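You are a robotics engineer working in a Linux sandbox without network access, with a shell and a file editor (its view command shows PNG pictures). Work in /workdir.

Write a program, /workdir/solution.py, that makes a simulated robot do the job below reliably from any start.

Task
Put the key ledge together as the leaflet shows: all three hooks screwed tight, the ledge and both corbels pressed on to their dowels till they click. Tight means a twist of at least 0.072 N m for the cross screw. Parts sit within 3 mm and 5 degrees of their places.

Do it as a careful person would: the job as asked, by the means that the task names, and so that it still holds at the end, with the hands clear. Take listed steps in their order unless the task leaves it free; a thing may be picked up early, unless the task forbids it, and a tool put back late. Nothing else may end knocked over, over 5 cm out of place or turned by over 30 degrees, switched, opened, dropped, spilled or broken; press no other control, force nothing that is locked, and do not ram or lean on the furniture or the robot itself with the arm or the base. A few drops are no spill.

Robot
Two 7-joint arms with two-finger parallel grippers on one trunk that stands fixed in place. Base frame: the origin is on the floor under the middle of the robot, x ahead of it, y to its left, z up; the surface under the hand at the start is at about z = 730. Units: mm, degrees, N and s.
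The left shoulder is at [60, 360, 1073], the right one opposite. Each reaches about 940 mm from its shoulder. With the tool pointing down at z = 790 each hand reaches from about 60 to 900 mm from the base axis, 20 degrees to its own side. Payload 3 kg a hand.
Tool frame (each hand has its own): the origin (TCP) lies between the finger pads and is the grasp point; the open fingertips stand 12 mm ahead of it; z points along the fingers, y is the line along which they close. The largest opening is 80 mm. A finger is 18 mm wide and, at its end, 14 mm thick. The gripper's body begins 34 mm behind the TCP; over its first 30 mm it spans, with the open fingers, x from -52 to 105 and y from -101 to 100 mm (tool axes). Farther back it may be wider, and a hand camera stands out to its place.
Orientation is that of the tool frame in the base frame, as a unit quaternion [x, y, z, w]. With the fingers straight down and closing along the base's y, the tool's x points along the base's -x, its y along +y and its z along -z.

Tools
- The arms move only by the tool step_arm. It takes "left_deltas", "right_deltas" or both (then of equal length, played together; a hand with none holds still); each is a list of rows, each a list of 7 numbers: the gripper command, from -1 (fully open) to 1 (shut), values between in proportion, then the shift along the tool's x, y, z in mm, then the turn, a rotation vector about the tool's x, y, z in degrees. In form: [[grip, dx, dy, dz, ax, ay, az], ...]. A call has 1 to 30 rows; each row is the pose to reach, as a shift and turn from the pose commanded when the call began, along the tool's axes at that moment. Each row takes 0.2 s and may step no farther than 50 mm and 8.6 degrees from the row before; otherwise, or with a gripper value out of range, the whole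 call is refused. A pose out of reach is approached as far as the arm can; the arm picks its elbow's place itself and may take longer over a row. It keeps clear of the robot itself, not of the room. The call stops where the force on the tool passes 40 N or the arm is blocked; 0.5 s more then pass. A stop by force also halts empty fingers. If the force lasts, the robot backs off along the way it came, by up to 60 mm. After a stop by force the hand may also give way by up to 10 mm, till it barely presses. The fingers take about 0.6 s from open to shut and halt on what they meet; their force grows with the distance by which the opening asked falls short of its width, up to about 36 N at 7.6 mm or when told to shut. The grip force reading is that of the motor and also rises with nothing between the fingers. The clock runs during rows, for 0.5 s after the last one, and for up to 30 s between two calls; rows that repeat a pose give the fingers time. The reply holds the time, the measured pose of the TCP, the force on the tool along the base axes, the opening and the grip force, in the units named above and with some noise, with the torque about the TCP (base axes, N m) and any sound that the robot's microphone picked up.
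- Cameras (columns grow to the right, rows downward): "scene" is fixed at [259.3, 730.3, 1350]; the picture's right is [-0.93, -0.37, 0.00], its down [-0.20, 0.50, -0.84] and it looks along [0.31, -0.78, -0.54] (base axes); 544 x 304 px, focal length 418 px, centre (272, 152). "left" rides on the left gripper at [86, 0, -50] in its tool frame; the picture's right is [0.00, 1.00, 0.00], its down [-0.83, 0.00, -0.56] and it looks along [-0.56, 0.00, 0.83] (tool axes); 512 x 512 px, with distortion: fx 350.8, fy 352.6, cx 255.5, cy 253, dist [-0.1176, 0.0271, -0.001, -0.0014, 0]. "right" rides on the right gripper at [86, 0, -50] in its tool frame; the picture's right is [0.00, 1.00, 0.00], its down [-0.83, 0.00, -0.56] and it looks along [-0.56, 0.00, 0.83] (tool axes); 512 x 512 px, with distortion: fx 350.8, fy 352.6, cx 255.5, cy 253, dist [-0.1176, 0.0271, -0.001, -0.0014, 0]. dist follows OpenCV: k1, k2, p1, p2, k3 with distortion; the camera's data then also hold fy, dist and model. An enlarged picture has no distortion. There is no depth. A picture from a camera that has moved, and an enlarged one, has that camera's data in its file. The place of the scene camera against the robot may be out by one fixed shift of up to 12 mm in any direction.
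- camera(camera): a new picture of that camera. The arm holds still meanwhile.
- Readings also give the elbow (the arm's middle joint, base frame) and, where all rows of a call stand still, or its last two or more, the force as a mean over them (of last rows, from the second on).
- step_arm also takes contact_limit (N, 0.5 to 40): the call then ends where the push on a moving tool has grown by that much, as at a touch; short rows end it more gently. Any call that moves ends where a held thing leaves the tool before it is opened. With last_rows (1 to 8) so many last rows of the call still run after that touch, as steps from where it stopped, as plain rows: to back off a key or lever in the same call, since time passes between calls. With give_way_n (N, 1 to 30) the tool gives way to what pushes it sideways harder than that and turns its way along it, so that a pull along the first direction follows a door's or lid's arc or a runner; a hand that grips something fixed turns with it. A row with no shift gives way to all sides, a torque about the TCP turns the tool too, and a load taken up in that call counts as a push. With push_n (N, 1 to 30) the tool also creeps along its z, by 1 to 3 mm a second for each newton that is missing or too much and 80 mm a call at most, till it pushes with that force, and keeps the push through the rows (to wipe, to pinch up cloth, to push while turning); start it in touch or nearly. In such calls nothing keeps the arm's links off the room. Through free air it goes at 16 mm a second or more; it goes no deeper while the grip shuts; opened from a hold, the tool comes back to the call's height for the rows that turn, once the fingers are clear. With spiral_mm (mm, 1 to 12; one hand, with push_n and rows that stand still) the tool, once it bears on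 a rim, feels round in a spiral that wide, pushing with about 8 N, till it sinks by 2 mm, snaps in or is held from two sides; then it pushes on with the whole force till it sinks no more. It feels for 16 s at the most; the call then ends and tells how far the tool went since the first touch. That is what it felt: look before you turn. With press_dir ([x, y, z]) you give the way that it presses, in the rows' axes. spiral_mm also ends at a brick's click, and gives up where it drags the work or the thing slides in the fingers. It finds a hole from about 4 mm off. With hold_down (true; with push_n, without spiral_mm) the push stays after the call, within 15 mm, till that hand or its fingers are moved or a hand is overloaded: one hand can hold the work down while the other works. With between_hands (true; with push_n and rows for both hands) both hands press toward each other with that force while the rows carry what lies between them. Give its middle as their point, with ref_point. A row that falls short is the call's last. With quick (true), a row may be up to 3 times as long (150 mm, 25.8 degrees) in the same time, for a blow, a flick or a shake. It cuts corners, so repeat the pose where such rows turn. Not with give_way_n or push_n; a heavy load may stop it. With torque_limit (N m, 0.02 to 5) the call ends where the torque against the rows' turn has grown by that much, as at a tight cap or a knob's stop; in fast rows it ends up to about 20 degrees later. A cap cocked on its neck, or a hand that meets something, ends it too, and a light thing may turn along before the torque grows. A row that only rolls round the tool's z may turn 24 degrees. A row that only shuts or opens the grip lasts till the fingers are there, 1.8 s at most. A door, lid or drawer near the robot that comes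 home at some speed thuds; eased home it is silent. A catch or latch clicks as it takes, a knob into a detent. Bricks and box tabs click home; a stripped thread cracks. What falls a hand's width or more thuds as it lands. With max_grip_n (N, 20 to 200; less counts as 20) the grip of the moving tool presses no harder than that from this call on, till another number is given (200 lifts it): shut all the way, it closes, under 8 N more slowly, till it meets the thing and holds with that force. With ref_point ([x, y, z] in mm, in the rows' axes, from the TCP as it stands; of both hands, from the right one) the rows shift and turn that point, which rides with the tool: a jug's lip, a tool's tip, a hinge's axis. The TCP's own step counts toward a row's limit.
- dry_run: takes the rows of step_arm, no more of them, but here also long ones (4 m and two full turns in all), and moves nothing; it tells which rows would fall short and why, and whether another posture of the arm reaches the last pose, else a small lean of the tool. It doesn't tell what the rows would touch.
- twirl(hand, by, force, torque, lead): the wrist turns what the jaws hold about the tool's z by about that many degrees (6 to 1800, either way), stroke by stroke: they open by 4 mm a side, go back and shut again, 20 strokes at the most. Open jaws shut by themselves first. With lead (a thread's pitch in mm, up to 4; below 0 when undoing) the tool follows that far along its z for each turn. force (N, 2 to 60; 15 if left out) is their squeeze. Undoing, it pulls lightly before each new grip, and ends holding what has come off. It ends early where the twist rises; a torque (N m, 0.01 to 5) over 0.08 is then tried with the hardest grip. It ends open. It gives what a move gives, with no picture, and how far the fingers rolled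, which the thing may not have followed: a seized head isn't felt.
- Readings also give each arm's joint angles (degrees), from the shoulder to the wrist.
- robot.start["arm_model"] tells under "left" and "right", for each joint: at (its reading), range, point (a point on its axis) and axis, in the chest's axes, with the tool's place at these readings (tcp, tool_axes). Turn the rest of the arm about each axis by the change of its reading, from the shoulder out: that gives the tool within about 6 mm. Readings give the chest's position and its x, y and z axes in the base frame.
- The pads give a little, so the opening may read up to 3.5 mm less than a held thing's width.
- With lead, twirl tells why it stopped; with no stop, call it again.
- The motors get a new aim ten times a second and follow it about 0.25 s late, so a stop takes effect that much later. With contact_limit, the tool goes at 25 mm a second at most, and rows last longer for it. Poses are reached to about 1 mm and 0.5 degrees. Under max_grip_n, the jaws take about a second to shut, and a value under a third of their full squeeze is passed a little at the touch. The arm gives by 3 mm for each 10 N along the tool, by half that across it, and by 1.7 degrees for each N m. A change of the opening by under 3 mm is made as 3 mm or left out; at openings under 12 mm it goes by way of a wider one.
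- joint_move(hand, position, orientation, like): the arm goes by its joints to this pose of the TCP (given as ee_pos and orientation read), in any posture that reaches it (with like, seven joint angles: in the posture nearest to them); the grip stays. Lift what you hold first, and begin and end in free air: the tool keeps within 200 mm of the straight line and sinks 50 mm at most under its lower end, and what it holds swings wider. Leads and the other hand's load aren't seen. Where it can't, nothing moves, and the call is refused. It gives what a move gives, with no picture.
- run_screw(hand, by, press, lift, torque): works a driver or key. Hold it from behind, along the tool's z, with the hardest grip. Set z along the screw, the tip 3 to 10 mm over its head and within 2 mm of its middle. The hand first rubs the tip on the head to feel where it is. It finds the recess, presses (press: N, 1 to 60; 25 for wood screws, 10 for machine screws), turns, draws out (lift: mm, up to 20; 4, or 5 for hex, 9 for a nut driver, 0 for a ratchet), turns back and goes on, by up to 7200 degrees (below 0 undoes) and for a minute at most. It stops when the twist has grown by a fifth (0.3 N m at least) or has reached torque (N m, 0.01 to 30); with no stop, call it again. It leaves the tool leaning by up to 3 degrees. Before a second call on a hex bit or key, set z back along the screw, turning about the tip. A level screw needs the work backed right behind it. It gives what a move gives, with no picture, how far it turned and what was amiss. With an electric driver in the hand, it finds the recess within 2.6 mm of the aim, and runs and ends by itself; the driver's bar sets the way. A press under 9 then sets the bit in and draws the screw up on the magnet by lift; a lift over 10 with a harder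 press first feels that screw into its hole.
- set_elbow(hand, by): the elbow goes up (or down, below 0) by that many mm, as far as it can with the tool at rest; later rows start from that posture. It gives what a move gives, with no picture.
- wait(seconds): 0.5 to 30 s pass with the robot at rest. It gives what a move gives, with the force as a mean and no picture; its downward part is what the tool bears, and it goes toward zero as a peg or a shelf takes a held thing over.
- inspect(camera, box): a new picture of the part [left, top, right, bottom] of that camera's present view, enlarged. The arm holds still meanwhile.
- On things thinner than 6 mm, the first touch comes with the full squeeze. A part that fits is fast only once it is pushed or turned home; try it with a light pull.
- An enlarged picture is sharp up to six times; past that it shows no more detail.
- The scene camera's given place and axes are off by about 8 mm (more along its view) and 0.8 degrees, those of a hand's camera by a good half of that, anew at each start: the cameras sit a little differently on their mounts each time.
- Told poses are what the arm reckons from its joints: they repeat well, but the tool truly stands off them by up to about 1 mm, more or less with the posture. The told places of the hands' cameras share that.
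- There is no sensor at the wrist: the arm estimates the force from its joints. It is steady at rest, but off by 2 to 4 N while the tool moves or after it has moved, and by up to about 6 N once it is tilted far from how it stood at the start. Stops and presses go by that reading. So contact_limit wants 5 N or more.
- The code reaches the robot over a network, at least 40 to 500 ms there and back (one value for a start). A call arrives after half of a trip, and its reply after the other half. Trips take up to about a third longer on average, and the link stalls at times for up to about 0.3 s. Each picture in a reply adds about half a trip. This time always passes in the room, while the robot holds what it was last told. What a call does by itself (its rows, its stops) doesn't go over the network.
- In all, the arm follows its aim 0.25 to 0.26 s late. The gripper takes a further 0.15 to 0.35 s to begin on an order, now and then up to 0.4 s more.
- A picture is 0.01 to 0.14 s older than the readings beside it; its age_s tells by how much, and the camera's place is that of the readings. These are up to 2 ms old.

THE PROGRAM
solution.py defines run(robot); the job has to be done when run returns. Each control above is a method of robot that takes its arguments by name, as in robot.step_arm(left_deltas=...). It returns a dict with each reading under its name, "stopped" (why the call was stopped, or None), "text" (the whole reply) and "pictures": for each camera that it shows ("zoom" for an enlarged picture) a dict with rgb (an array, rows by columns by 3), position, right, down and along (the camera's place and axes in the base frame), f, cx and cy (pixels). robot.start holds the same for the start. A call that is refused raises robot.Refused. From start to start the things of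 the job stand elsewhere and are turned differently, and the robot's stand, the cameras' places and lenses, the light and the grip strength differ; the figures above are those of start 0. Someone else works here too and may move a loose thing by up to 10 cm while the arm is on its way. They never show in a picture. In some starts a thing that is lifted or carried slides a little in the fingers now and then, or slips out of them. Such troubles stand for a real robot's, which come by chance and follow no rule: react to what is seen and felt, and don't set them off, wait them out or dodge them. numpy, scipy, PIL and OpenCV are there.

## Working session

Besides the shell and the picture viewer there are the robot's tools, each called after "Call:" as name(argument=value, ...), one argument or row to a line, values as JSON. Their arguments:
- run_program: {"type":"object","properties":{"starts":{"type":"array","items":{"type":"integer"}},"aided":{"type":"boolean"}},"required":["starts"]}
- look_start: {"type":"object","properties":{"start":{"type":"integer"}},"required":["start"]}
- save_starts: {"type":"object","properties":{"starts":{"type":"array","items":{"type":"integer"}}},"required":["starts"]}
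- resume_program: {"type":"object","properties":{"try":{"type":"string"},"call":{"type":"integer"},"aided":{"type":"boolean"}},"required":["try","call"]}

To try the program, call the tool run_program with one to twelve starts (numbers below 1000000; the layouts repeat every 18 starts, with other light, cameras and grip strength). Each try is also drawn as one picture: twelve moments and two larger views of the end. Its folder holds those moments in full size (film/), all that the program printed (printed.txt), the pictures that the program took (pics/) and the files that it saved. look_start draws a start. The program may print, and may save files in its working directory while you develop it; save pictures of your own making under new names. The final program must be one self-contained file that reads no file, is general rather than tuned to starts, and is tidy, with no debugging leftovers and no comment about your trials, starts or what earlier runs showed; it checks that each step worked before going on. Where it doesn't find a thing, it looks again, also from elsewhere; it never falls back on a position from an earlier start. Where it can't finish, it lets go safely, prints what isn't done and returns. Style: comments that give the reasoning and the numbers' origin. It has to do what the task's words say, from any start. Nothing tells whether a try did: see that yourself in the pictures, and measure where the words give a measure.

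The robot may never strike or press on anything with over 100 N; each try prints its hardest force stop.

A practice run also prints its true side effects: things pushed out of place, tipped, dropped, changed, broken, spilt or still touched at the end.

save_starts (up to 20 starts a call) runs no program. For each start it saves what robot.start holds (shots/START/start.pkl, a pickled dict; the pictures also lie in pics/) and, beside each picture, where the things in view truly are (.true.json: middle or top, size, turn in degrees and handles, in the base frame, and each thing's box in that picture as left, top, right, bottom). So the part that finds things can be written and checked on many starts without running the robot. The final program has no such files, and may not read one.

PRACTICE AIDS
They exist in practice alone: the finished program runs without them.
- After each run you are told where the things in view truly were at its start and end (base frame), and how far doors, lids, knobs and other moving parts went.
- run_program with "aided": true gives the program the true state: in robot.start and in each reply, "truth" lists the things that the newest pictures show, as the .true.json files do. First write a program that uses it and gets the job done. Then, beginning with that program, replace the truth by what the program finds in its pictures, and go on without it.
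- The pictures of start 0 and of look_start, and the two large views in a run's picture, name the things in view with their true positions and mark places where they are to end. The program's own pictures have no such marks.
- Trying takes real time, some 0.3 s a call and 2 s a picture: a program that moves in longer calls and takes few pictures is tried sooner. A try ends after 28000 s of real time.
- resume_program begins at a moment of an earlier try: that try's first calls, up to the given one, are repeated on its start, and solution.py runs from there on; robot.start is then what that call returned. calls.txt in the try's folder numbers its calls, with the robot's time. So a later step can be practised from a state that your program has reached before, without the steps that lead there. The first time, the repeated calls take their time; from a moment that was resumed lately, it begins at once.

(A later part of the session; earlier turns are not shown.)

```bash
cd /workdir; cat src/i_carry.py src/g_plan.py
```

```text
# ------------------------------------------------------------------- carrying

SQUEEZE = 14  # N between the hands; the ledge weighs about 3


def way_out(tool):
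    """Up, as far as the pads allow: a part slides from between them without touching."""
    return unit(Z - tool[2, 1] * tool[:3, 1])


def squared(hold, grasp):
    """Closing pads centre a part and turn its pinched faces flat to them."""
    pinch = hold @ grasp
    return frame(pinch[:3, 3] * (1, 0, 1), swing(pinch[:3, 1], Y) @ pinch[:3, :3]) @ inv(grasp)


class Porter(Scout):
    """Picks parts up and sets them down."""

    def __init__(self, robot):
        super().__init__(robot)
        self.leg = None   # the last one begun
        self.failed = []  # legs that ended in trouble

    def station(self, part, pose, **options):
        return Station(part.kind, twins(part.kind, pose), self.hands, self.bench.relief(part), **options)

    def next_leg(self, part, goal, been):
        """The best first leg of a part's way to a station that the arm can really do; not back to where it has been."""
        relief = self.bench.relief(part)
        poses = twins(part.kind, part.pose)
        if part.kind is LEDGES:
            # Between its chocks the ledge can tip toward the robot by 10 degrees, which brings the wrist 40 mm nearer.
            back = unit(np.cross(Z, part.pose[:3, 1]) * np.sign(part.pose[1, 1]))
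            foot = frame(part.pose[:3, 3] + 8 * back)
            poses += [foot @ frame(R=rot(np.cross(Z, back), tip)) @ inv(foot) @ part.pose for tip in (5, 10)]
        start = Station(part.kind, poses, self.hands, relief, slantedness)
        spots = self.bench.free_spots(part)
        stops = partial(relays, part.kind, spots, self.hands, relief, been)
        return self.reachable(part, legs(part.kind, start, goal, self.hands, stops), rough_legs(part, spots, self.hands, relief))

    def is_like_failed(self, leg):
        tool = leg.source @ leg.grasp
        return any(other.hand is leg.hand and turn_between(tool, other.source @ other.grasp) < 15
                   and np.linalg.norm((tool - other.source @ other.grasp)[:3, 3]) < 40 for other in self.failed)

    def reachable(self, part, *offers):
        """The first of the legs on offer that isn't like a failed one and that its arm can do."""
        for offer in offers:
            for leg in islice(filterfalse(self.is_like_failed, islice(offer, 600)), 60):
                source, target = leg.source @ leg.grasp, leg.target @ leg.grasp
                if leg.hand.can_reach(shifted(source, 70 * Z), source, shifted(source, 70 * Z), shifted(target, 70 * Z), target):
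                    DEBUG('leg', leg.hand.name, leg.last, leg.spare, leg.width, lean_of(source), lean_of(target), leg.grasp[:3, 3])
                    self.make_way(leg.hand)
                    return leg
                DEBUG('unreachable', leg.hand.name)
        self.failed, part.lost = [], part.seat is None  # a new look may show that it lies otherwise
        raise Trouble(f'no grasp is free for the {part.kind.name}')

    def grip(self, part, leg):
        """Takes hold of a part as planned. Gives False if it lies too differently for that plan."""
        hand, before = leg.hand, part.pose
        tool = leg.source @ leg.grasp
        hand.open()
        self.travel(hand, shifted(tool, max(45, 0.4 * part.shape.size) * way_out(tool) - 20 * tool[:3, 2]))
        match = self.sight(hand, part, before, [4, 4, 0.7, 1, 1, 4] if self.is_level(part) else [4, 4, 1.5, 3, 3, 4])
        if match.share < 0.55:
            part.lost = True
            raise Trouble(f"the {part.kind.name} isn't where it was")
        part.pose = spun(match.pose, before[:3, 1]) if part.kind.turned else match.pose
        if self.is_level(part):
            part.pose = self.levelled(part)
        change = part.pose @ inv(before)
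        if np.linalg.norm((change @ tool - tool)[:3, 3]) > 4 or turn_between(part.pose, before) > 6:
            return False
        tool = change @ tool
        tipped = angle(leg.source[:3, 2], before[:3, 2]) > 1
        hand.open(leg.width + 2 * leg.spare + 24 * tipped)
        hand.move(shifted(tool, 30 * way_out(tool)), step=25)
        hand.trim(shifted(tool, 30 * way_out(tool)), 0.6, 2)
        if hand.touch(-30 * way_out(tool), 8, 4) and hand.pose[2, 3] - tool[2, 3] > 2:
            raise Trouble(f'the fingers met something beside the {part.kind.name}')
        gap = hand.shut()
        width = leg.width if leg.spare == SPARE else max(gap, 6)
        hand.load, hand.leg = part, leg._replace(source=change @ leg.source, width=width)
        hand.hold = squared(inv(hand.pose) @ hand.leg.source, leg.grasp)
        DEBUG('gripped', hand.name, hand.gap, leg.width, hand.pose[:3, 3] - tool[:3, 3], 'lean', lean_of(tool), hand.read('force'))
        if not hand.holding:
            raise Trouble(f"the fingers didn't get the {part.kind.name}")
        return True

    def levelled(self, part):
        """The part's pose, tipped to the nearest of its rests."""
        down = max((part.pose[:3, :3] @ unit(rest) for rest in part.kind.rests), key=lambda down: -down[2])
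        if part.kind.turned and abs(part.pose[2, 2]) < 0.8:
            return part.pose
        middle = frame(apply(part.pose, part.shape.middle))
        return middle @ frame(R=swing(down, -Z)) @ inv(middle) @ part.pose

    def is_level(self, part):
        return turn_between(part.pose, self.levelled(part)) < 4

    def fetch(self, part, goal):
        """Gets a part into a hand from which it can go to a station, setting it down on the way if need be."""
        been = []
        for _ in range(7):
            been.append(part.pose)
            leg = self.leg = self.next_leg(part, goal, been)
            if self.grip(part, leg):
                self.back_off(leg.hand, 25)
                if leg.last:
                    return leg.hand
                self.put(leg.hand, leg.target, measure=leg.spare == SPARE)
                if leg.spare != SPARE:
                    self.look_round(part)
        raise Trouble(f"the {part.kind.name} couldn't be turned as needed")

    def measure_load(self, hand):
        """A load may have slid or turned between the pads."""
        part = hand.load
        if not hand.holding:
            raise Trouble(f'the {part.kind.name} is no longer in the hand')
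        view = hand.zoom(apply(hand.pose @ hand.hold, part.shape.corners), 12)
        fitted = lambda start: refine([view], part.shape, start, [2, 0.3, 2, 0.5, 3, 0.5], FINE + (0.4,), about=view.tool)
        match = fitted(view.tool @ hand.hold)
        if match.share < 0.93:
            # The lines that lie along the pads fit even after a slide, so a fair share proves little.
            poses = [view.tool @ frame(R=rot(Y, turn)) @ hand.hold for turn in np.arange(-7, 8) * min(5, 350 / part.shape.size)]
            slid = fitted(search([view], part.shape, poses, grid(14, 1, view.tool[:3, [0, 2]].T), 1.5))
            if slid.share > match.share + 0.08 and slid.length > 0.7 * match.length:
                match = slid
        hold = inv(view.tool) @ match.pose
        DEBUG('load', part.kind.name, (hold @ inv(hand.hold))[:3, 3], turn_vector(hold @ inv(hand.hold)), match.share, hand.gap, view=view, show=[(part.shape, match.pose)])
        if match.share < (0.5 if part.kind in (LEDGES, DRIVERS) else 0.68):
            raise Trouble(f"the {part.kind.name} doesn't sit in the hand as it should")
        # The camera looks along the ledge and sees neither end, so it tells only a large slide.
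        if part.kind is not LEDGES or turn_between(hold, hand.hold) > 3 or abs((hold @ inv(hand.hold))[2, 3]) > 3:
            hand.hold = spun(hold, hand.hold[:3, 1]) if part.kind.turned else hold

    def release(self, hand, height=60):
        part = hand.load
        part.pose = hand.pose @ hand.hold
        hand.open(hand.leg.width + 2 * SPARE)
        hand.load = None
        self.back_off(hand, height)

    def put(self, hand, target, measure=True):
        """Sets the load down on the table, by touch."""
        part = hand.load
        self.travel(hand, shifted(target @ inv(hand.hold), 28 * Z))
        if measure:
            self.measure_load(hand)
            hand.move(shifted(target @ inv(hand.hold), 28 * Z))
        if not hand.touch(-21 * Z, 7, 3):
            hand.touch(-14 * Z, 5, 0.7)
        DEBUG('put', part.kind.name, (hand.pose @ hand.hold - target)[:3, 3], hand.read('force'))
        self.release(hand)
        part.pose = self.bench.ground().settle(part.shape, self.levelled(part))

    def set_down(self, hand, wished):
        """Puts the load down as wished. If this hand can't do that, it goes to a free spot, or else straight down."""
        part, relief = hand.load, self.bench.relief(hand.load)
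        elsewhere = (relief.lay(part.shape, spot, rot(Z, yaw) @ wished[:3, :3])
                     for spot in self.bench.free_spots(part) for yaw in range(0, 360, 30))
        for places in ([wished], elsewhere):
            poses = np.array([twin for place in places for twin in twins(part.kind, place)]).reshape(-1, 4, 4)
            tools = poses @ inv(hand.hold)
            costs = hand.strain(tools) + np.minimum(crowding(tools, hand.leg.width, relief), 10)
            for n in np.argsort(costs)[:6]:
                if costs[n] < np.inf and hand.can_reach(shifted(tools[n], 70 * Z), tools[n]):
                    return self.put(hand, poses[n], measure=part.kind is DRIVERS)
        return self.put(hand, relief.settle(part.shape, hand.pose @ hand.hold), measure=False)

    # ---- with both hands

    def carry_between(self, *goals, step, first=0):
        """Moves both hands through the goals as one body while they press toward each other.
        Rows that stand still at first let the squeeze build up; it lasts from call to call."""
        start = frame((self.left.aim + self.right.aim)[:3, 3] / 2, self.right.aim[:3, :3])
        poses = [start] * first + [pose for a, b in zip((start,) + goals, goals) for pose in line(a, b, step, 7)]
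        rows = {}
        for hand in self.hands:
            own = frame(start[:3, 3], hand.aim[:3, :3])
            rows[hand.name + '_deltas'] = [hand.row(inv(own) @ pose @ inv(start) @ own) for pose in poses[:CALL_ROWS]]
        reply = self.right.call('step_arm', ref_point=apply(inv(self.right.aim), start[:3, 3]).tolist(),
                                between_hands=True, push_n=SQUEEZE, **rows)
        for hand in self.hands:
            hand.aim = hand.pose
        DEBUG('both', reply['stopped'], len(poses), self.left.pose[:3, 3], self.right.pose[:3, 3], (self.left.pose + self.right.pose)[:3, 3] / 2 - poses[-1][:3, 3], self.left.read('force'), self.right.read('force'))
        if 'left the tool' in (reply['stopped'] or ''):
            raise Slip('the ledge has fallen from between the hands')

    def ledge_ways(self, ledge, wishes):
        """Ways for both hands to set the ledge down with a roll, tipping it by no more than
        some degrees at the end; wishes are pairs of these. Each way is its target and the hands' stops."""
        bench = self.bench
        relief = bench.relief(ledge)
        for roll, most_tip in wishes:
            # Lying, it needs room for leaning hands; standing, it also fits between the back board and the chocks.
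            around = grid(250, 5) * (0.36 if roll > 0 else 0.15, 1, 0)
            spots = apply(bench.mat, [(x, y, 0) for y in (0, -60, 60) for x in range(-200, -300, -15)])
            spots = [min(spots, key=lambda spot: (relief.height(spot + around) > bench.mat[2, 3] - 5).sum())]
            targets = [relief.lay(LEDGE, spot, rot(Z, heading(bench.mat[:, 0])) @ rot(Y, roll))
                       for spot in spots + ([] if roll else [apply(bench.mat, 85 * X)])]
            targets = [target for target in targets if apply(target, LEDGE.corners)[:, 2].min() < bench.mat[2, 3] + 2]
            for target, (start, landed, tipped) in squeezes(ledge.pose, targets, most_tip, self.hands, relief)[:60]:
                # Even if it swings between the hands, the ledge passes over what lies between here and there.
                way = np.linspace(start[:3, 3], landed[:3, 3], 9)[:, None] + grid(240, 8) * (0.2, 1, 0)
                level = min(relief.height(way).max(), bench.mat[2, 3] + 75) + 65
                up, over = (frame(np.r_[pose[:2, 3], level], pose[:3, :3]) for pose in (start, landed))
                stops = np.array([up, start, up, over, landed, tipped])
                if all(hand.can_reach(*tools) for hand, tools in zip(self.hands, end_tools(stops))):
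                    yield target, stops[1:]

    def turn_ledge(self, ledge, wishes):
        """Both hands press on the ledge's ends and set it down in the first of the wished ways that they can."""
        target, stops = next(self.ledge_ways(ledge, wishes), (None, None))
        if target is None:
            raise Trouble("the hands can't get at the ledge's ends")
        start, up, over, landed, tipped = stops
        DEBUG('squeeze', (inv(ledge.pose) @ start)[:3, 3], attitude(start)[0], attitude(stops[-1])[0], target[2, :3], target[:3, 3], (stops[-1] - stops[-2])[:3, 3])
        for hand, tool in zip(self.hands, end_tools(start)):
            hand.shut()
            self.travel(hand, shifted(tool, 45 * Z))
            hand.raise_elbow()
            hand.move(shifted(tool, 30 * Z))
            if hand.touch(-30 * Z, 8, 4) and hand.pose[2, 3] - tool[2, 3] > 3:
                raise Trouble('the fingers met something beside the ledge')
            hand.move(tool @ frame(-4 * hand.side * Y))
        ledge.lost = True
        self.carry_between(shifted(start, 8 * Z), up, step=25, first=5)
        self.carry_between(over, shifted(landed, 8 * Z), step=30)
        self.carry_between(shifted(landed, -2 * Z), shifted(tipped, -2 * Z), step=3)
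        ledge.pose = target
        for hand in self.hands:
            hand.move(hand.aim @ frame(12 * hand.side * Y), step=6)
        for hand in self.hands:
            self.back_off(hand)
            hand.open()
        self.look_round(ledge)

    def stand_up(self, ledge):
        """One hand can't stand a lying ledge up, for a finger would end under its foot. It rights itself from
        some 15 degrees. Where the two hands can't turn it that far at once, they first lay it where there is room."""
        for _ in range(4):
            if ledge.lost:
                break
            if angle(ledge.pose[:3, 2], Z) < 25:
                return
            in_front = apply(inv(self.bench.mat) @ ledge.pose, LEDGE.middle)[0] < MAT.corners[:, 0].min()
            self.turn_ledge(ledge, [(0, 15)] + [(np.copysign(90, ledge.pose[0, 2]), 45)] * (not in_front) + [(0, 45)])
        raise Trouble("the ledge doesn't stand up")


# ------------------------------------------------------------------- planning

SPARE, SNUG = 6, 2.5  # mm between each open finger and the part: as a rule, and where room is short
RELAY_COST = 5        # of setting a part down and taking it anew, in the units of Hand.strain
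# Where on the pad (tool x and z) a pinch may lie, and how much less that is liked than its middle.
PAD_SPOTS = ((0, 2, 0), (0, 5, 0.3), (0, 8, 0.8), (-6, 9, 2.5), (6, 9, 2.5))
PALM_POINTS = PALM.skin[(PALM.skin[:, 2] > -110) | (np.arange(len(PALM.skin)) % 4 == 0)]
WRIST_BALL = 62 * unit([p for p in product((-1, 0, 1), repeat=3) if any(p)])

Grasps = namedtuple('Grasps', 'tools widths costs')
Leg = namedtuple('Leg', 'hand grasp width source target last spare', defaults=[SPARE])


@cache
def grasps_of(kind):
    """The tool poses (in the part's frame) from which the hand can pinch a kind of part."""
    skin = kind.shape.skin[::1 + len(kind.shape.skin) // 500]
    found = []
    for pinch, flip, turn, (aside, depth, cost) in product(
            kind.pinches, (0,) if kind.turned else (0, 180), range(0, 360, 5 if kind.turned else 10), PAD_SPOTS):
        R = swing(Y, np.array(pinch.axis, float)) @ rot(Y, turn) @ rot(Z, flip)
        tool = frame(pinch.point - R @ (aside, 0, depth), R)
        local = apply(inv(tool), skin)
        if (all(shape.distance(local - pose[:3, 3]).min() > 0 for shape, pose in fingers_at(frame(), pinch.width + 2))
                and PALM.distance(local).min() > 3):
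            found.append((tool, pinch.width, pinch.cost + cost))
    return Grasps(*map(np.array, zip(*found)))


def finger_points(*gaps):
    return np.vstack([apply(pose, shape.skin) for gap in gaps for shape, pose in fingers_at(frame(), gap)])


def crowding(tools, width, relief, spare=SPARE):
    """How near to other things the hand comes at these poses; infinite where it would touch them."""
    fingers = apply_each(tools, finger_points(width, width + 2 * spare))
    cost = np.where(relief.room(fingers, 1) > 0.5, 0.0, np.inf)
    free = cost == 0
    fingers, palm = fingers[free], apply_each(tools[free], PALM_POINTS)
    cost[free] = (np.where(relief.room(palm, 4) > 2, 0, np.inf) + np.clip(2 - relief.room(palm, 9) / 6, 0, 2)
                  + 2 * (relief.room(fingers, 4) < 0.5) + np.clip(1 - relief.room(fingers, 1) / 2.5, 0, 1))
    return cost


def twins(kind, pose):
    """The poses in which a part is the same to the hand as in this one."""
    if not kind.turned:
        return [pose]
    standing = abs(pose[2, 2]) > 0.8
    level = spun(pose, Y if standing else np.cross(pose[:3, 2], Z))
    # Rolled by 12 degrees about a lying part, the gripper's body clears things that are 20 mm taller on one side.
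    turns = range(0, 360, 15) if standing else np.add.outer((0, 180), (0, -12, 12) if kind is DRIVERS else 0).ravel()
    return [level @ frame(R=rot(Z, turn)) for turn in turns]


class Station:
    """A place of a part, with what each grasp costs each hand there and the best of its poses for that."""

    def __init__(self, kind, poses, hands, relief, fuss=lambda tools: 0):
        grasps = grasps_of(kind)
        self.poses = np.array(poses)
        tools = self.poses[:, None] @ grasps.tools
        costs = np.full((len(hands),) + tools.shape[:2], np.inf)
        down = tools[..., 2, 2] < 0
        costs[:, down] = [hand.strain(tools[down]) + fuss(tools[down]) for hand in hands]
        for width in set(grasps.widths):
            chosen = (costs.min(axis=0) < np.inf) & (grasps.widths == width)
            costs[:, chosen] += crowding(tools[chosen], width, relief)
        for cost, hand in zip(costs, hands):
            wrists = hand.wrist(tools[cost < np.inf])[0]
            cost[cost < np.inf] += np.where(relief.room(wrists[:, None] + WRIST_BALL, 9) > 10, 0, np.inf)
        self.costs, self.choice = costs.min(axis=1), costs.argmin(axis=1)

    def pose(self, h, g):
        return self.poses[self.choice[h, g]]


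def alike(kind, a, b):
    turn = angle(a[:3, 2], b[:3, 2]) if kind.turned else turn_between(a, b)
    return turn < 20 and np.linalg.norm((a - b)[:3, 3]) < 30


def steady_rests(kind):
    return kind.rests[:{HOOKS: 4, CORBELS: 4, SCREWS: 2}.get(kind, 1)]


def slantedness(tools):
    """With one finger lower than the other, the closing pads shove a loose part about."""
    return 8 * np.abs(tools[:, 2, 1])


def relays(kind, spots, hands, relief, been):
    """Places at which a part can be set down to take it anew: a station to arrive at and one to leave from."""
    for spot, rest in product(spots, steady_rests(kind)):
        for yaw in [0] if kind.turned and abs(rest[2]) == 1 else range(0, 360, 30):
            R = resting(rest, yaw)
            pose = relief.lay(kind.shape, spot, R)
            if any(alike(kind, pose, other) for other in been):
                continue
            leave = Station(kind, twins(kind, pose), hands, relief, slantedness)
            # Where the fingers meet the ground first, a broad part may drop the last 3 mm.
            yield Station(kind, twins(kind, pose if kind.turned else shifted(pose, 3 * Z)), hands, relief), leave
            if kind is HOOKS and rest == kind.rests[0]:
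                # So low over the table the hand can't tip a full 90 degrees; from 18 a hook falls on to its plate.
                tipped = [shifted(relief.lay(kind.shape, spot, R @ rot(X, tip)), 2 * Z) for tip in (-18, 18)]
                yield Station(kind, tipped, hands, relief, lambda tools: 3), leave


def legs(kind, start, goal, hands, get_relays):
    """First legs of the ways from start to goal, the best first. The relays are worked out only if no direct way is easy."""
    grasps = grasps_of(kind)
    easy = (start.costs + grasps.costs + goal.costs).min() < RELAY_COST + 3
    arrivals, departures = zip((goal, goal), *([] if easy else get_relays()))
    arrive, leave = (np.array([station.costs for station in stations]) for stations in (arrivals, departures))
    rest = np.r_[0, np.full(len(arrive) - 1, np.inf)]  # the cost of the way on from each station
    for _ in range(3):
        onward = (arrive + rest[:, None, None]).min(axis=0)
        rest[1:] = RELAY_COST + (leave[1:] + grasps.costs + onward).min(axis=(1, 2))
    onward = arrive + rest[:, None, None]
    totals = start.costs + grasps.costs + onward.min(axis=0)
    for h, g in zip(*np.unravel_index(np.argsort(totals, axis=None), totals.shape)):
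        if totals[h, g] == np.inf:
            return
        station = arrivals[onward[:, h, g].argmin()]
        yield Leg(hands[h], grasps.tools[g], grasps.widths[g], start.pose(h, g), station.pose(h, g), station is goal)


def rough_legs(part, spots, hands, relief):
    """Where no proper grasp is free, the fingers come down close beside the part from any two sides.
    They take it to a free spot and tip it toward a steady rest there. It may turn as they close."""
    kind, skin = part.kind, apply(part.pose, part.shape.skin)
    centre = apply(part.pose, DRIVER_BALANCE * Z if kind is DRIVERS else kind.shape.middle)
    down = max((part.pose[:3, :3] @ unit(rest) for rest in steady_rests(kind)), key=lambda down: -down[2])
    tip = 0 if kind.turned else min(angle(down, -Z), 50)
    targets = np.array([relief.lay(kind.shape, spot, rot(Z, yaw) @ rot(np.cross(down, -Z), tip) @ part.pose[:3, :3])
                        for spot in spots for yaw in range(0, 360, 30)]).reshape(-1, 4, 4)
    offers = []
    for yaw, lean, aside, depth in product(range(0, 360, 15), (0, -20, 20), (0, -5, 5), (0.82, 0.65)):
        tool = frame(centre, upright(yaw, lean)) @ frame(aside * X)
        local = apply(inv(tool), skin)
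        local = local[np.abs(local[:, 0]) < 10]  # what comes between the fingers
        (_, left, top), (_, right, bottom) = local.min(axis=0), local.max(axis=0)
        tool = tool @ frame((0, (left + right) / 2, top + min(depth * (bottom - top), 22) - FINGERTIP))
        width, grasp = right - left, inv(part.pose) @ tool
        cost = crowding(tool[None], width, relief, SNUG)[0] + width / 10 + abs(aside) / 5 - 10 * depth
        for hand in hands if cost < np.inf and width + 2 * SNUG < 78 and len(targets) else ():
            ends = hand.strain(targets @ grasp)
            offers.append((cost + hand.strain(tool) + ends.min(), Leg(hand, grasp, width, part.pose, targets[ends.argmin()], False, SNUG)))
    yield from (leg for cost, leg in sorted(offers, key=lambda offer: offer[0]) if cost < np.inf)


def end_tools(middles):
    """For tool poses midway along the ledge: those of the left and the right hand, shut, 6 mm off its ends."""
    return [middles @ frame(side * (LEDGE_END + 14 + 6) * Y) for side in (1, -1)]


def end_presses(ledge, lean):
    """Tool poses (in the ledge's frame) with that lean in which shut fingers lie flat on its end, each with its cost and the
    middle of what it presses on. Only a finger's last 18 mm are flat on the back. It presses best just above the middle."""
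    flat, slope, palm = (np.mgrid[-x:x:7j, 0:1, a:b:7j].reshape(3, -1).T for x, a, b in ((8, -6, 11), (10.5, -34, -9), (24, -44, -31)))
    R = ledge[:3, :3].T @ upright(heading(ledge[:, 1]) - 90, lean)
    for x in range(-16, 17, 2):
        offers = []
        for grasp in (frame((x, 0, z), R) for z in range(30, 67, 4)):
            pressed = apply(grasp, flat)[LEDGE.distance(apply(grasp, flat)) < 0]
            if len(pressed) > 0.3 * len(flat) and LEDGE.distance(apply(grasp, np.vstack([slope, palm]))).min() > 0:
                offers.append((np.linalg.norm(pressed.mean(axis=0) - 46 * Z) / 6 - 6 * len(pressed) / len(flat), grasp, pressed.mean(axis=0)))
        yield from sorted(offers, key=lambda offer: offer[0])[:1]


def tipped_over_edge(ledge, roll):
    tipped = rolled(ledge, roll)
    return shifted(tipped, apply(ledge - tipped, LEDGE.corners[apply(tipped, LEDGE.corners)[:, 2].argmin()]))


def squeezes(ledge, targets, most_tip, hands, relief):
    """Ways in which both hands can press on the ledge's ends and bring it to one of the targets, the best first. Each is a
    target and three tool poses midway along the ledge: at the outset, where its lowest edge lands, and where it has tipped
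    over that edge. That tipping, in which it turns between the fingers, makes up for what the wrists can't do of the roll."""
    def effort(middles):
        return sum(hand.strain(tools) + crowding(tools, 0, relief, 0) for hand, tools in zip(hands, end_tools(np.array(middles)))) / 3

    offers = []
    for cost, grasp, pressed in (press for lean in range(-35, 61, 5) for press in end_presses(ledge, lean)):
        cost += effort([ledge @ grasp])[0]
        for target in targets if cost < np.inf else ():
            missing = np.arange(-most_tip, most_tip + 1, 5)
            landings = np.array([tipped_over_edge(target, turn) for turn in missing])
            ends = [shifted(landed @ grasp, apply(target - landed, pressed)) for landed in landings]
            costs = cost + np.abs(missing) / 5 + (effort(landings @ grasp) + effort(ends)) / 2
            offers += [(costs[n], target, (ledge @ grasp, landings[n] @ grasp, ends[n])) for n in np.argsort(costs)[:2]]
    return [(target, way) for cost, target, way in sorted(offers, key=lambda offer: offer[0]) if cost < np.inf]
```

```bash
cd /workdir; cat src/h_work.py src/e_bench.py; W=200 dev/lg.sh 030 42 | grep -v -e review -e ' board ' | tail -n +88 | head -70
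```

```text
# ------------------------------------------------------- moving and looking about

# Survey views of a hand: the point looked at (on the mat, y toward the hand's side), yaw, lean, distance.
# The first four cover that side of the table, the last three show the back board from close by.
SURVEY = ((-40, 300, 0, -10, 330), (0, 300, 80, -10, 330), (-110, 120, 60, -5, 320), (-110, 120, -60, -5, 320),
          (-10, 110, -70, 0, 190), (-10, 110, 70, 0, 190), (-10, 80, 0, 15, 260))
FINE = (3, 2, 1.5, 1, 0.7, 0.5)  # search widths for enlarged pictures


class Scout:
    """Moves the hands about the bench and keeps the knowledge of it up to date."""

    def __init__(self, robot):
        readings = dict(robot.start)
        self.hands = self.left, self.right = [Hand(robot, name, readings) for name in ('left', 'right')]
        self.bench = None

    def other(self, hand):
        return self.right if hand is self.left else self.left

    # ---- moving

    def level_for(self, hand, stops):
        """The height at which the hand, with its load, clears everything on its way through the stops."""
        relief = self.bench.relief(hand.load)
        body = [PALM_POINTS, finger_points(hand.gap)]
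        if hand.load:
            body.append(apply(hand.hold, hand.load.shape.skin[::7]))
        poses = np.array([hand.aim] + hand.path(stops, 10, 5))
        points = np.hstack([apply_each(poses, np.vstack(body)), hand.wrist(poses)[0][:, None] + WRIST_BALL])
        # Things may stand where they aren't known to: an empty hand stays above the tallest,
        # a load, which shouldn't have far to fall, above the hooks.
        floor = self.bench.mat[2, 3] + (45 if hand.load else 75)
        room = np.minimum(relief.room(points, 9) - 10, points[..., 2].min(axis=1) - floor)
        return (poses[:, 2, 3] - room).max()

    def routes(self, hand, goal, leeway=0):
        """Ways up, over and down to the goal that the arm can go, the best first: straight, by way of
        the table's front where the leaflet is in the way, and by way of a pose in which the arm is at ease."""
        straight, front = [goal], [shifted(hand.aim, -130 * X), shifted(goal, -130 * X), goal]
        level = self.level_for(hand, straight)
        hindered = level > max(hand.aim[2, 3], goal[2, 3]) + 90 and self.level_for(hand, front) < level - 30
        for stops in [front] * int(hindered) + [straight, [hand.ease, goal]]:
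            height = level if stops is straight else self.level_for(hand, stops)
            route = [shifted(stop, Z * max(height - stop[2, 3], 0)) for stop in [hand.aim] + stops] + [goal]
            if height < 1150 and hand.can_reach(*route, leeway=leeway):
                yield route

    def unwind(self, hand):
        """Takes an arm out of a tight posture. By its joints it goes a wide way, so the hand
        first rises, by more for a load that hangs down, and draws in as a stretched arm must."""
        DEBUG('UNWIND', hand.name, hand.read('joint angles'), hand.aim[:3, 3])
        hang = hand.aim[2, 3] - apply(hand.aim @ hand.hold, hand.load.shape.corners)[:, 2].min() if hand.load else 0
        ease = shifted(hand.ease, min(hang, 120) * Z)
        way = (ease - hand.aim)[:3, 3]
        hand.play(hand.path([shifted(hand.aim, Z * max(way[2], 0) + 40 * unit(way))], 30))
        if hand.pose[2, 3] > ease[2, 3] - 40:
            hand.go_by_joints(ease)

    def travel(self, hand, goal):
        """Brings the hand to a pose above the work; if need be with less to spare, or from another posture."""
        find = lambda: next(chain(self.routes(hand, goal), self.routes(hand, goal, LEEWAY - 1)), None)
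        route = find()
        if route is None and np.linalg.norm((hand.aim - hand.ease)[:2, 3]) > 5:
            self.unwind(hand)
            route = find()
        if route is None:
            raise Trouble(f'the {hand.name} hand has no free way')
        hand.move(*route, step=30 if hand.load else ROW_MM, settle=3)

    def park(self, hand):
        """On the hand's own side, out of the other's way and clear of the wall; a little nearer if the arm can't get there."""
        y = max(hand.side * 440, self.bench.mat[1, 3] - 430)
        places = [frame((450, y - hand.side * nearer, 1000), DOWN) for nearer in (0, 30, 60)]
        if all(np.linalg.norm((hand.aim - place)[:3, 3]) > 25 for place in places):
            self.travel(hand, next((place for place in places if next(self.routes(hand, place), None)), places[-1]))

    def make_way(self, hand):
        self.park(self.other(hand))

    def back_off(self, hand, height=60):
        hand.move(shifted(hand.aim, height * way_out(hand.aim)), step=20, settle=3)

    def go_and_look(self, hand, target, distance, yaw, lean):
        """Brings the camera before a point; tells whether it could."""
        self.make_way(hand)
        for tool in hand.viewpoints(target, distance, yaw, lean)[:12]:
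            if self.bench.relief(hand.load).room(apply(tool, PALM_POINTS), 9) > 25 and hand.can_reach(tool):
                self.travel(hand, tool)
                return True
        return False

    def free_hand(self, point):
        return min(self.hands, key=lambda hand: np.linalg.norm(point - hand.shoulder) + 400 * bool(hand.load))

    # ---- the first look

    def first_look(self):
        """Finds the back board from high above."""
        for x, y in ((470, 0), (540, -120), (540, 120)):
            for hand in sorted(self.hands, key=lambda hand: -hand.side * y):
                hand.move(frame((x, y + hand.side * 190, 1090), DOWN), settle=3)
            views = [hand.picture() for hand in self.hands]
            board = find_board(views, TABLE)
            if board is not None:
                return board, views
        raise Trouble("the back board isn't in sight")

    def tour(self, hand, stops):
        return [hand.picture() for x, y, yaw, lean, distance in stops
                if self.go_and_look(hand, apply(self.bench.mat, (x, hand.side * y, 15)), distance, yaw, lean)]

    def calibrate(self, hand, views):
        """Finds how the camera truly sits on the hand, together with the back board's pose: the views
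        agree on the board only with the right mount, and the finger pads tie the camera to the TCP."""
        hand.open(24)
        pads = [hand.zoom(apply(hand.pose, box_corners((-9, 9), (-24, 24), (-6, 12))), 2)]
        hand.open(70)
        pads += [hand.zoom(apply(hand.pose, box_corners((-9, 9), (35 * side, 49 * side), (-6, 12))), 4)
                 for side in (1, -1)]
        for close_ups, slack, reaches in (([], [5, 5, 8, 1, 1, 1, 5, 5, 2, 1], [10, 10, 8, 6, 4, 3, 2, 1, 1]),
                                          (pads, [3, 3, 3, 0.5, 0.5, 0.5, 3, 3, 3, 1], [2, 2, 1.5, 1, 0.7, 0.5, 0.3])):
            board = lambda x, start=self.bench.board: shifted(start @ frame(R=rot(Z, x[9])), x[6:9])
            mount = lambda x, start=hand.mount: start @ nudge(x)
            sights = [(view, BOARD, lambda x, tool=view.tool: (board(x), tool @ mount(x)), view.fingers)
                      for view in views]
            sights += [(view, PADS[side], lambda x, at=side * view.gap / 2: (frame(at * Y), mount(x)), ())
                       for view in close_ups for side in (1, -1)]
            x, tally = fit(sights, slack, reaches)
            self.bench.board, hand.mount = board(x), mount(x)
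        shares = tally[:len(views), 0] / np.maximum(tally[:len(views), 1], 1)
        DEBUG('calibrated', hand.name, self.bench.board[:3, 3], hand.mount[:3, 3], shares)
        if len(views) < 5 or np.sort(shares)[1] < 0.55:
            hand.mount = hand.told_mount
            raise Trouble(f"the {hand.name} camera's views of the back board disagree")
        for view in views:
            view.mount = hand.mount

    def survey(self):
        """Finds the mat and everything on it, and calibrates both hand cameras on the way."""
        board, first = self.first_look()
        bench = self.bench = Bench(board, board)
        bench.leaflet = board @ frame((170, 0, -MAT_HEIGHT))
        self.right.arm.wall = board[1, 3] - SIDE_WALL
        views, wide = [], list(first)
        for hand, overview in zip(self.hands[::-1], first[::-1]):
            seen = self.tour(hand, SURVEY)
            self.calibrate(hand, seen)
            overview.mount = hand.mount
            views, wide = views + seen, wide + seen[:4]
        bench.mat = refine(views, MAT, bench.board, [3, 3, 1, 0.01, 0.01, 0.3], [5, 3, 2, 1.5], bench.flat()[1:]).pose
        mat = bench.mat
        # The ledge and the screwdriver are kept between chocks.
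        ledge = refine(views, LEDGE, mat @ frame((120, 0, 0)), [2, 8, 1, 0.1, 1, 0.5], [8, 5, 3, 2, 1.5], bench.flat())
        driver = search(wide[2:6], DRIVER, [mat @ frame((-4, -290, 12), resting(DRIVERS.rests[0], yaw + flip))
                                            for yaw in range(-9, 10, 3) for flip in (0, 180)], grid(30, 3), 3.5)
        driver = refine(wide[2:6], DRIVER, driver, [3, 3, 2, 1, 1, 2], [4, 3, 2, 1.5], bench.flat())
        leaflet = search(wide, LEAFLET, [mat @ frame((185, 0, -MAT_HEIGHT), rot(Z, yaw)) for yaw in range(-6, 7, 2)],
                         grid(20, 4, [X])[:, None].repeat(71, 1).reshape(-1, 3) + np.tile(grid(140, 4, [Y]), (11, 1)),
                         5, [(LEDGE, ledge.pose)])
        bench.leaflet = refine(wide, LEAFLET, leaflet, [4, 4, 0.5, 0.1, 0.1, 1], [6, 4, 3, 2], [(LEDGE, ledge.pose)]).pose
        bench.parts = [Part(kind, match.pose, match.share < 0.5) for kind, match in ((LEDGES, ledge), (DRIVERS, driver))]
        bench.parts += [Part(kind) for kind in [HOOKS] * 3 + [SCREWS] * 3 + [CORBELS] * 2]
        self.seek(views)

    # ---- finding things again

    def close_ups(self, spot, kind):
        hand = self.free_hand(spot)
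        around = spot + box_corners(*[(-8 - kind.shape.size / 2, 8 + kind.shape.size / 2)] * 3)
        return [hand.zoom(around, 2) for yaw in (-50, 50)
                if self.go_and_look(hand, spot, 170 + kind.shape.size / 2, yaw, 10)]

    def seek(self, views, near=None):
        """Looks for the lost parts in the views: near a point, or else about the mat and then all over the table."""
        bench = self.bench
        ledge, driver, *small = bench.parts
        table = np.mgrid[-360:260:3, -470:480:3, 0:1].reshape(3, -1).T
        by_mat = np.all(np.abs(table[:, :2]) < np.divide(MAT_SIZE, 2) + 75, axis=1)
        table = apply(bench.mat, table)
        areas = [table[by_mat], table] if near is None else [table[np.linalg.norm((table - near)[:, :2], axis=1) < 220]]
        if not views or not len(areas[0]):
            return
        if driver.lost:
            match = find_driver(views, areas[-1], bench.ground(), bench.solids())
            DEBUG('driver', apply(match.pose, DRIVER.middle), match.pose[:3, 2], match.share, match.length)
            if match.share > 0.45 and match.length > 600:
                driver.pose, driver.lost = match.pose, False
        if ledge.lost:
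            match = find_ledge(views, bench.board, bench.solids(), ledge.pose)
            DEBUG('ledge', apply(match.pose, LEDGE.middle), match.pose[2, :3], heading(match.pose[:, 1]), match.share, match.length)
            if match.share > 0.7 and match.length > 500:
                ledge.pose, ledge.lost = match.pose, False
        for area in areas:
            wanted = [part.kind for part in small if part.lost]
            if not wanted:
                return
            # A screw may lie on the plate of a mounted hook, so only its curl hides things.
            hooks = [part for part in bench.parts if part.kind is HOOKS and part.seat is not None]
            flat = bench.flat() + [(HOOK, bench.place_of(hook)) for hook in hooks]
            tall = (bench.tall(*hooks, *(hand.load for hand in self.hands)) + [(LEAFLET, bench.leaflet)]
                    + [(CURL, bench.place_of(hook)) for hook in hooks])
            for kind, pose in find_parts(views, wanted, area, bench.ground(), flat, tall, self.close_ups):
                part = next(part for part in bench.parts if part.lost and part.kind is kind)
                part.pose, part.lost = pose, False
                DEBUG('found', kind.name, apply(pose, kind.shape.middle), pose[2, :3])

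    def review(self, views, near=None):
        """Holds what is known against new views: what isn't where it was counts as lost, and is looked for."""
        bench = self.bench
        with suppress(Trouble):  # a fallen part may hide it
            self.locate_board(views)
        for part in bench.parts:
            if not part.lost and part.seat is None and all(hand.load is not part for hand in self.hands):
                match = refine(views, part.shape, part.pose, [1.5] * 6, [2, 1.5, 1], bench.solids(part))
                DEBUG('review', part.kind.name, part.pose[:3, 3], match.share, match.length)
                part.lost = match.share < 0.45 and match.length > 3 * part.shape.size
        self.seek(views, near)

    def look_round(self, part):
        """Looks from three sides at the place where a part was last; at both its ends if it is the ledge."""
        middle = np.r_[apply(part.pose, part.shape.middle)[:2], self.bench.mat[2, 3] + 15]
        points = [middle]
        if part.kind is LEDGES and part.seat is None:
            points, part.lost = [middle + end * part.pose[:3, 1] for end in (-150, 150)], True
        self.review([hand.picture() for point in points for hand in [self.free_hand(point)]
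                     for yaw, lean in ((-65, -5), (0, -15), (65, -5)) if self.go_and_look(hand, point, 290, yaw, lean)], middle)

    def look_everywhere(self, turn):
        """The survey's wide views, with more toward the table's front, from other sides with each turn."""
        stops = [(x, y, yaw + 25 * (turn % 3 - 1), lean, distance) for x, y, yaw, lean, distance in
                 SURVEY[:4] + ((-220, 300, -45, -15, 330), (-220, 100, 45, -15, 330), (40, 90, 0, -15, 300))]
        self.review([view for hand in self.hands if not hand.load for view in self.tour(hand, stops)])

    def locate_board(self, views, near=None):
        """Fits the back board anew, best about the point near: it lies loose, and the arm's error differs from place to place."""
        bench = self.bench
        others = bench.tall(*(hand.load for hand in self.hands)) + [
            (hand.load.shape, hand.pose @ hand.hold) for hand in self.hands if hand.load]
        about = None if near is None else frame(near)
        match = refine(views, BOARD, bench.board, [2, 2, 1, 0.1, 0.1, 0.4], FINE[:-1], others, about)
        if match.length > 300 and match.share < 0.55:
            poses = [bench.board @ frame(R=rot(Z, yaw)) for yaw in np.arange(-30, 31, 2)]
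            board = search(views, BOARD, poses, grid(110, 5), 7, others)
            match = refine(views, BOARD, board, [5, 5, 1, 0.1, 0.1, 2], (8, 6, 4) + FINE[:-1], others)
            if match.share < 0.55:
                raise Trouble("the back board isn't where it was")
        DEBUG('board', match.pose[:3, 3] - bench.board[:3, 3], heading(match.pose[:, 0]), match.share, match.length)
        bench.board = match.pose

    def sight(self, hand, part, pose, slack):
        """The fit of a part that is expected at a pose, in a new enlarged picture."""
        view = hand.zoom(apply(pose, part.shape.corners), 12)
        others = self.bench.solids(part, hand.load)
        match = refine([view], part.shape, pose, slack, FINE, others)
        if match.share < 0.75:
            turns = [frame(pose[:3, 3], rot(Z, yaw) @ pose[:3, :3]) for yaw in np.arange(-3, 4) * 250 / part.shape.size]
            found = search([view], part.shape, turns, grid(10, 1), 1.5, others)
            match = max(match, refine([view], part.shape, found, slack, FINE, others), key=worth)
        DEBUG('sight', part.kind.name, match.pose[:3, 3] - pose[:3, 3], turn_vector(match.pose @ inv(pose)), match.share, view=view, show=[(part.shape, match.pose)])
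        return match


# ---------------------------------------------------------------------- bench

class Relief:
    """The height of the highest solid over each square millimetre of the table."""

    CORNER, SIZE = np.array([200, -750]), np.array([1000, 1500])

    def __init__(self, table, flat, holes, tall):
        self.grown = {0: np.full(self.SIZE, table, np.float32)}
        self.pile(flat)
        for floor in holes:
            cv2.circle(self.grown[0], self.cells(floor)[::-1].tolist(), 5, float(floor[2]), -1)
        self.pile(tall)

    def pile(self, solids):
        heights = self.grown[0]
        for shape, pose in solids:
            for corners, planes in zip(shape.pieces, shape.planes):
                cells = self.cells(apply(pose, corners))
                (i0, j0), (i1, j1) = cells.min(axis=0), cells.max(axis=0) + 1
                x, y = np.mgrid[i0:i1, j0:j1] + self.CORNER[:, None, None]
                top, bottom = np.full(x.shape, np.inf), np.full(x.shape, -np.inf)
                for normal, offset in zip(planes[:, :3] @ pose[:3, :3].T, planes[:, 3]):
                    level = ((normal @ pose[:3, 3] - offset - x * normal[0] - y * normal[1])
                             / np.copysign(max(abs(normal[2]), 1e-6), normal[2]))
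                    top, bottom = ((top, np.maximum(bottom, level)) if np.signbit(normal[2])
                                   else (np.minimum(top, level), bottom))
                heights[i0:i1, j0:j1] = np.maximum(heights[i0:i1, j0:j1], np.where(top >= bottom, top, 0))

    def cells(self, points):
        return np.clip(np.rint(points[..., :2] - self.CORNER), 0, self.SIZE - 1).astype(int)

    def height(self, points, beside=0):
        """Of the highest solid within that many mm beside each point."""
        if beside not in self.grown:
            self.grown[beside] = cv2.dilate(self.grown[0], disc(beside))
        cells = self.cells(points)
        return self.grown[beside][cells[..., 0], cells[..., 1]]

    def room(self, points, beside=0):
        """How far a set of points could sink."""
        return (points[..., 2] - self.height(points, beside)).min(axis=-1)

    def settle(self, shape, pose):
        return shifted(pose, -Z * self.room(apply(pose, shape.skin)))

    def lay(self, shape, spot, R):
        """The pose in which a shape, turned by R, rests with its middle over a spot."""
        return self.settle(shape, frame(spot - R @ shape.middle, R))


class Part:
    """A thing that the robot can move. It lies at a pose, rides in a hand or sits on the back board."""

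    def __init__(self, kind, pose=None, lost=True):
        self.kind, self.shape = kind, kind.shape
        self.pose = pose    # where it was last seen
        self.lost = lost
        self.seat = None    # its pose on the back board


class Bench:
    """What is known of the things on the table."""

    def __init__(self, mat, board):
        self.mat, self.board = mat, board
        self.leaflet = None
        self.parts = []
        self.reliefs = {}

    def place_of(self, part):
        return part.pose if part.seat is None else self.board @ part.seat

    def flat(self):
        return [(MAT, self.mat), (BOARD, self.board)]

    def tall(self, *without):
        return [(part.shape, self.place_of(part)) for part in self.parts if not part.lost and part not in without]

    def solids(self, *without):
        return self.flat() + self.tall(*without) + [(LEAFLET, self.leaflet)]

    def relief_of(self, tall):
        key = np.round([pose for _, pose in self.flat() + tall], 3).tobytes()
        if key not in self.reliefs:
            holes = np.vstack([apply(self.mat, STRIP_HOLES), apply(self.board, SCREW_HOLES)])
            self.reliefs = {key: Relief(self.mat[2, 3] - MAT_HEIGHT, self.flat(), holes, tall)}
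        return self.reliefs[key]

    def ground(self):
        return self.relief_of([])

    def relief(self, *without):
        return self.relief_of(self.tall(*without) + [(LEAFLET, self.leaflet), (WALLS, self.mat)])

    def free_spots(self, part):
        """Up to three level places in front of the back board with room for the part and the fingers."""
        relief = self.relief(part)
        radius = part.shape.size / 2 + 4
        around = grid(radius + 40, 4)
        distance = np.linalg.norm(around, axis=1)
        spots = apply(self.mat, [(x, y, 0) for x in (-105, -120, -215, -290) for y in range(-225, 226, 15)])
        heights = relief.height(spots[:, None] + around, 1) - relief.height(spots)[:, None]
        level = np.abs(heights[:, distance < (radius if part.kind is not SCREWS else 6)]).max(axis=1) < 1
        level &= relief.height(spots) < self.mat[2, 3] + 10
        room = np.where(heights > 1, distance, radius + 40).min(axis=1) + 2 * (relief.height(spots) - self.mat[2, 3])
        chosen = []
        for n in np.argsort(0.1 * np.abs(spots[:, 1]) - room):
            if level[n] and len(chosen) < 3 and all(np.linalg.norm(spots[n] - other) > 70 for other in chosen):
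                chosen.append(spots[n])
        return chosen
t595 elbow left [6] [-23.3 -24.3 38.4 154.7 19.7 44.8 3.1]
 [243 set_elbow t=596.5] left hand out of reach, approached as far as the arm can: row 1
t596 now [-15.2 -22.2 29.9 155. 14.3 43.7 7.1]
t598 elbow left [1] [-13.4 -20.5 34.2 154. 14.9 42. 14.]
 [245 set_elbow t=599.0] left hand out of reach, approached as far as the arm can: row 1
t599 now [6.3 -17.8 13.5 154.3 4.1 41. 22.]
t610 TROUBLE the hook couldn't be turned as needed 
 TRUE hook(525,1,758)y-45t0 hook(769,145,758)y129t0 hook(621,-132,776)y-88t12 screw(496,100,749)y40t0 ledge(765,-133,772)y-90t0 screw(510,-307,749)y-97t0 corbel(618,155,765)y-104t0 corbel(705,236,740)
t626 leg left False 2.50 19.92 0.00 0.50 [-0.05 -0.18 30.61]
t646 sight hook [1.24 1.48 -0.44] [-0.5 -0.39 -0.56] 0.97 #12
t655 gripped left 0.00 19.92 [-0.35 -0.34 0.1] lean 0.50 [-1. 0.6 0.8]
t655 TROUBLE the fingers didn't get the hook 
 TRUE hook(525,1,758)y-45t0 hook(770,141,763)y127t20 hook(621,-132,776)y-88t12 screw(496,100,749)y40t0 ledge(765,-133,772)y-90t0 screw(510,-307,749)y-97t0 corbel(618,155,765)y-104t0 corbel(705,236,740
t671 classify [702.14 68.54 750.08] ['hook 0.38 -88', 'hook 0.23 -249']
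t671 classify [585.14 68.52 750.11] ['hook 0.33 -39', 'hook 0.49 15']
t684 classify [564.6 50.14 759.96] ['hook 0.35 -78', 'hook 0.30 -110']
t684 classify [786.15 50.56 750.06] ['hook 0.60 48', 'hook 0.80 98']
t696 classify [765.07 72.22 749.02] ['hook 0.46 1', 'hook 0.43 -8']
t696 classify [783.15 62.56 750.06] ['hook 0.59 46', 'hook 0.80 98']
t707 classify [765.06 72.26 749.04] ['hook 0.45 -0', 'hook 0.43 -8']
t707 classify [594.14 77.52 750.1] ['hook 0.34 -53', 'hook 0.41 -16']
t707 classify [693.14 77.54 750.08] ['hook 0.26 -231', 'hook 0.23 -243']
t707 classify [609.12 176.52 750.09] ['hook 0.61 22', 'hook 0.50 11']
t720 classify [630.57 155.27 758.4] ['hook 0.28 -46', 'hook 0.23 -117']
t753 elbow left [2] [80.6 25.7 -41.6 119.8 16.9 28.8 21.7]
 [308 set_elbow t=753.9] left hand out of reach, approached as far as the arm can: row 1
t754 now [73.4 23.2 -34.5 120.1 9.4 28. 26.8]
t788 classify [582.23 -330.48 750.15] ['hook 0.23 -346', 'hook 0.23 -340']
t788 classify [582.15 65.52 750.11] ['hook 0.28 -256', 'hook 0.28 -263']
t788 classify [579.21 -228.49 750.14] ['hook 0.29 -189', 'hook 0.30 -252']
t788 classify [579.22 -297.49 750.15] ['hook 0.26 -254', 'hook 0.23 -287']
t788 classify [579.17 -60.49 750.12] ['hook 0.30 -173', 'hook 0.31 -168']
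t788 classify [579.22 -312.49 750.15] ['hook 0.25 -306', 'hook 0.20 -341']
t788 classify [582.17 -72.48 750.12] ['hook 0.29 -231', 'hook 0.26 -247']
t788 classify [582.23 -330.48 750.15] ['hook 0.23 -346', 'hook 0.23 -340']
t788 classify [582.15 65.52 750.11] ['hook 0.28 -256', 'hook 0.28 -263']
t788 classify [579.21 -228.49 750.14] ['hook 0.29 -189', 'hook 0.30 -252']
t788 classify [579.22 -297.49 750.15] ['hook 0.26 -254', 'hook 0.23 -287']
t788 classify [579.17 -60.49 750.12] ['hook 0.30 -173', 'hook 0.31 -168']
t788 classify [579.22 -312.49 750.15] ['hook 0.25 -306', 'hook 0.20 -341']
t788 leg left False 2.50 18.36 0.00 0.00 [-0. 0. 30.49]
t825 elbow left [1] [42.2 -32.9 -53.6 149.8 -31.9 55.8 12.5]
 [327 set_elbow t=826.1] left hand out of reach, approached as far as the arm can: row 1
t826 now [22.4 -24.2 -34.3 151. -17.2 50.9 1.3]
t831 sight hook [-1.2 -1.68 0.15] [-0.58 0.1 0.69] 0.99 #13
t840 gripped left 13.30 18.36 [-0.13 -0.07 0.43] lean 0.00 [-1.1 0.1 1.1]
 [338 step_arm t=848.9] stopped in row 12 (left hand): the force on the tool changed by as much as was asked
t849 put hook [0.44 0.1 -0.05] [-0.9 0.4 1.8]
t866 classify [573.15 41.51 750.11] ['hook 0.36 -110', 'hook 0.82 447']
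t866 found hook [560.62 30.83 746.3] [-0. -1. -0.05]
t866 leg left False 2.50 18.38 0.00 0.00 [-0. 0. 30.49]
t885 sight hook [-0.61 0.11 0.21] [-0.28 -0.33 1.05] 1.00 #14
t895 gripped left 13.30 18.38 [0.09 -0.17 0.17] lean 0.00 [-2.1 -0.9 0.9]
 [359 step_arm t=904.3] stopped in row 14 (left hand): the force on the tool changed by as much as was asked
t904 put hook [-0.46 0.19 0.51] [-0.9 -0.8 0.6]
t910 elbow left [5] [74.8 26. -39.1 125.5 28.1 37.3 -95.7]
 [363 set_elbow t=910.7] left hand out of reach, approached as far as the arm can: row 1
t911 now [67.3 23.6 -31.5 126.1 21.6 35.6 -91.2]
t912 elbow left [2] [69.6 16.1 -38. 134.1 17.9 34.4 -77.6]
 [365 set_elbow t=913.8] left hand out of reach, approached as far as the arm can: row 1
t914 now [36.1 12.5 -5.4 134.6 2.3 33. -66.6]
t920 elbow right [7] [-13.5 -19.3 34.6 154.1 14.3 41. 17.]
 [368 set_elbow t=921.6] right hand out of reach, approached as far as the arm can: row 1
t922 now [3.6 -16.8 16.7 154.4 5.1 40. 23.7]
t932 leg right False 2.50 18.41 0.00 0.00 [-0. 0. 30.49]
t950 sight hook [0.5 1.09 1.06] [0.26 -0.24 1.15] 0.99 #15
t957 gripped right 13.30 18.41 [0.68 -0.56 0.11] lean 0.00 [1.4 0.8 -0.2]
 [385 step_arm t=966.5] stopped in row 14 (right hand): the force on the tool changed by as much as was asked
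t966 put hook [0.54 -0.48 1.06] [-1. -1.1 -0.6]
t982 leg right False 2.50 18.40 0.00 0.00 [-0. 0. 30.49]
```

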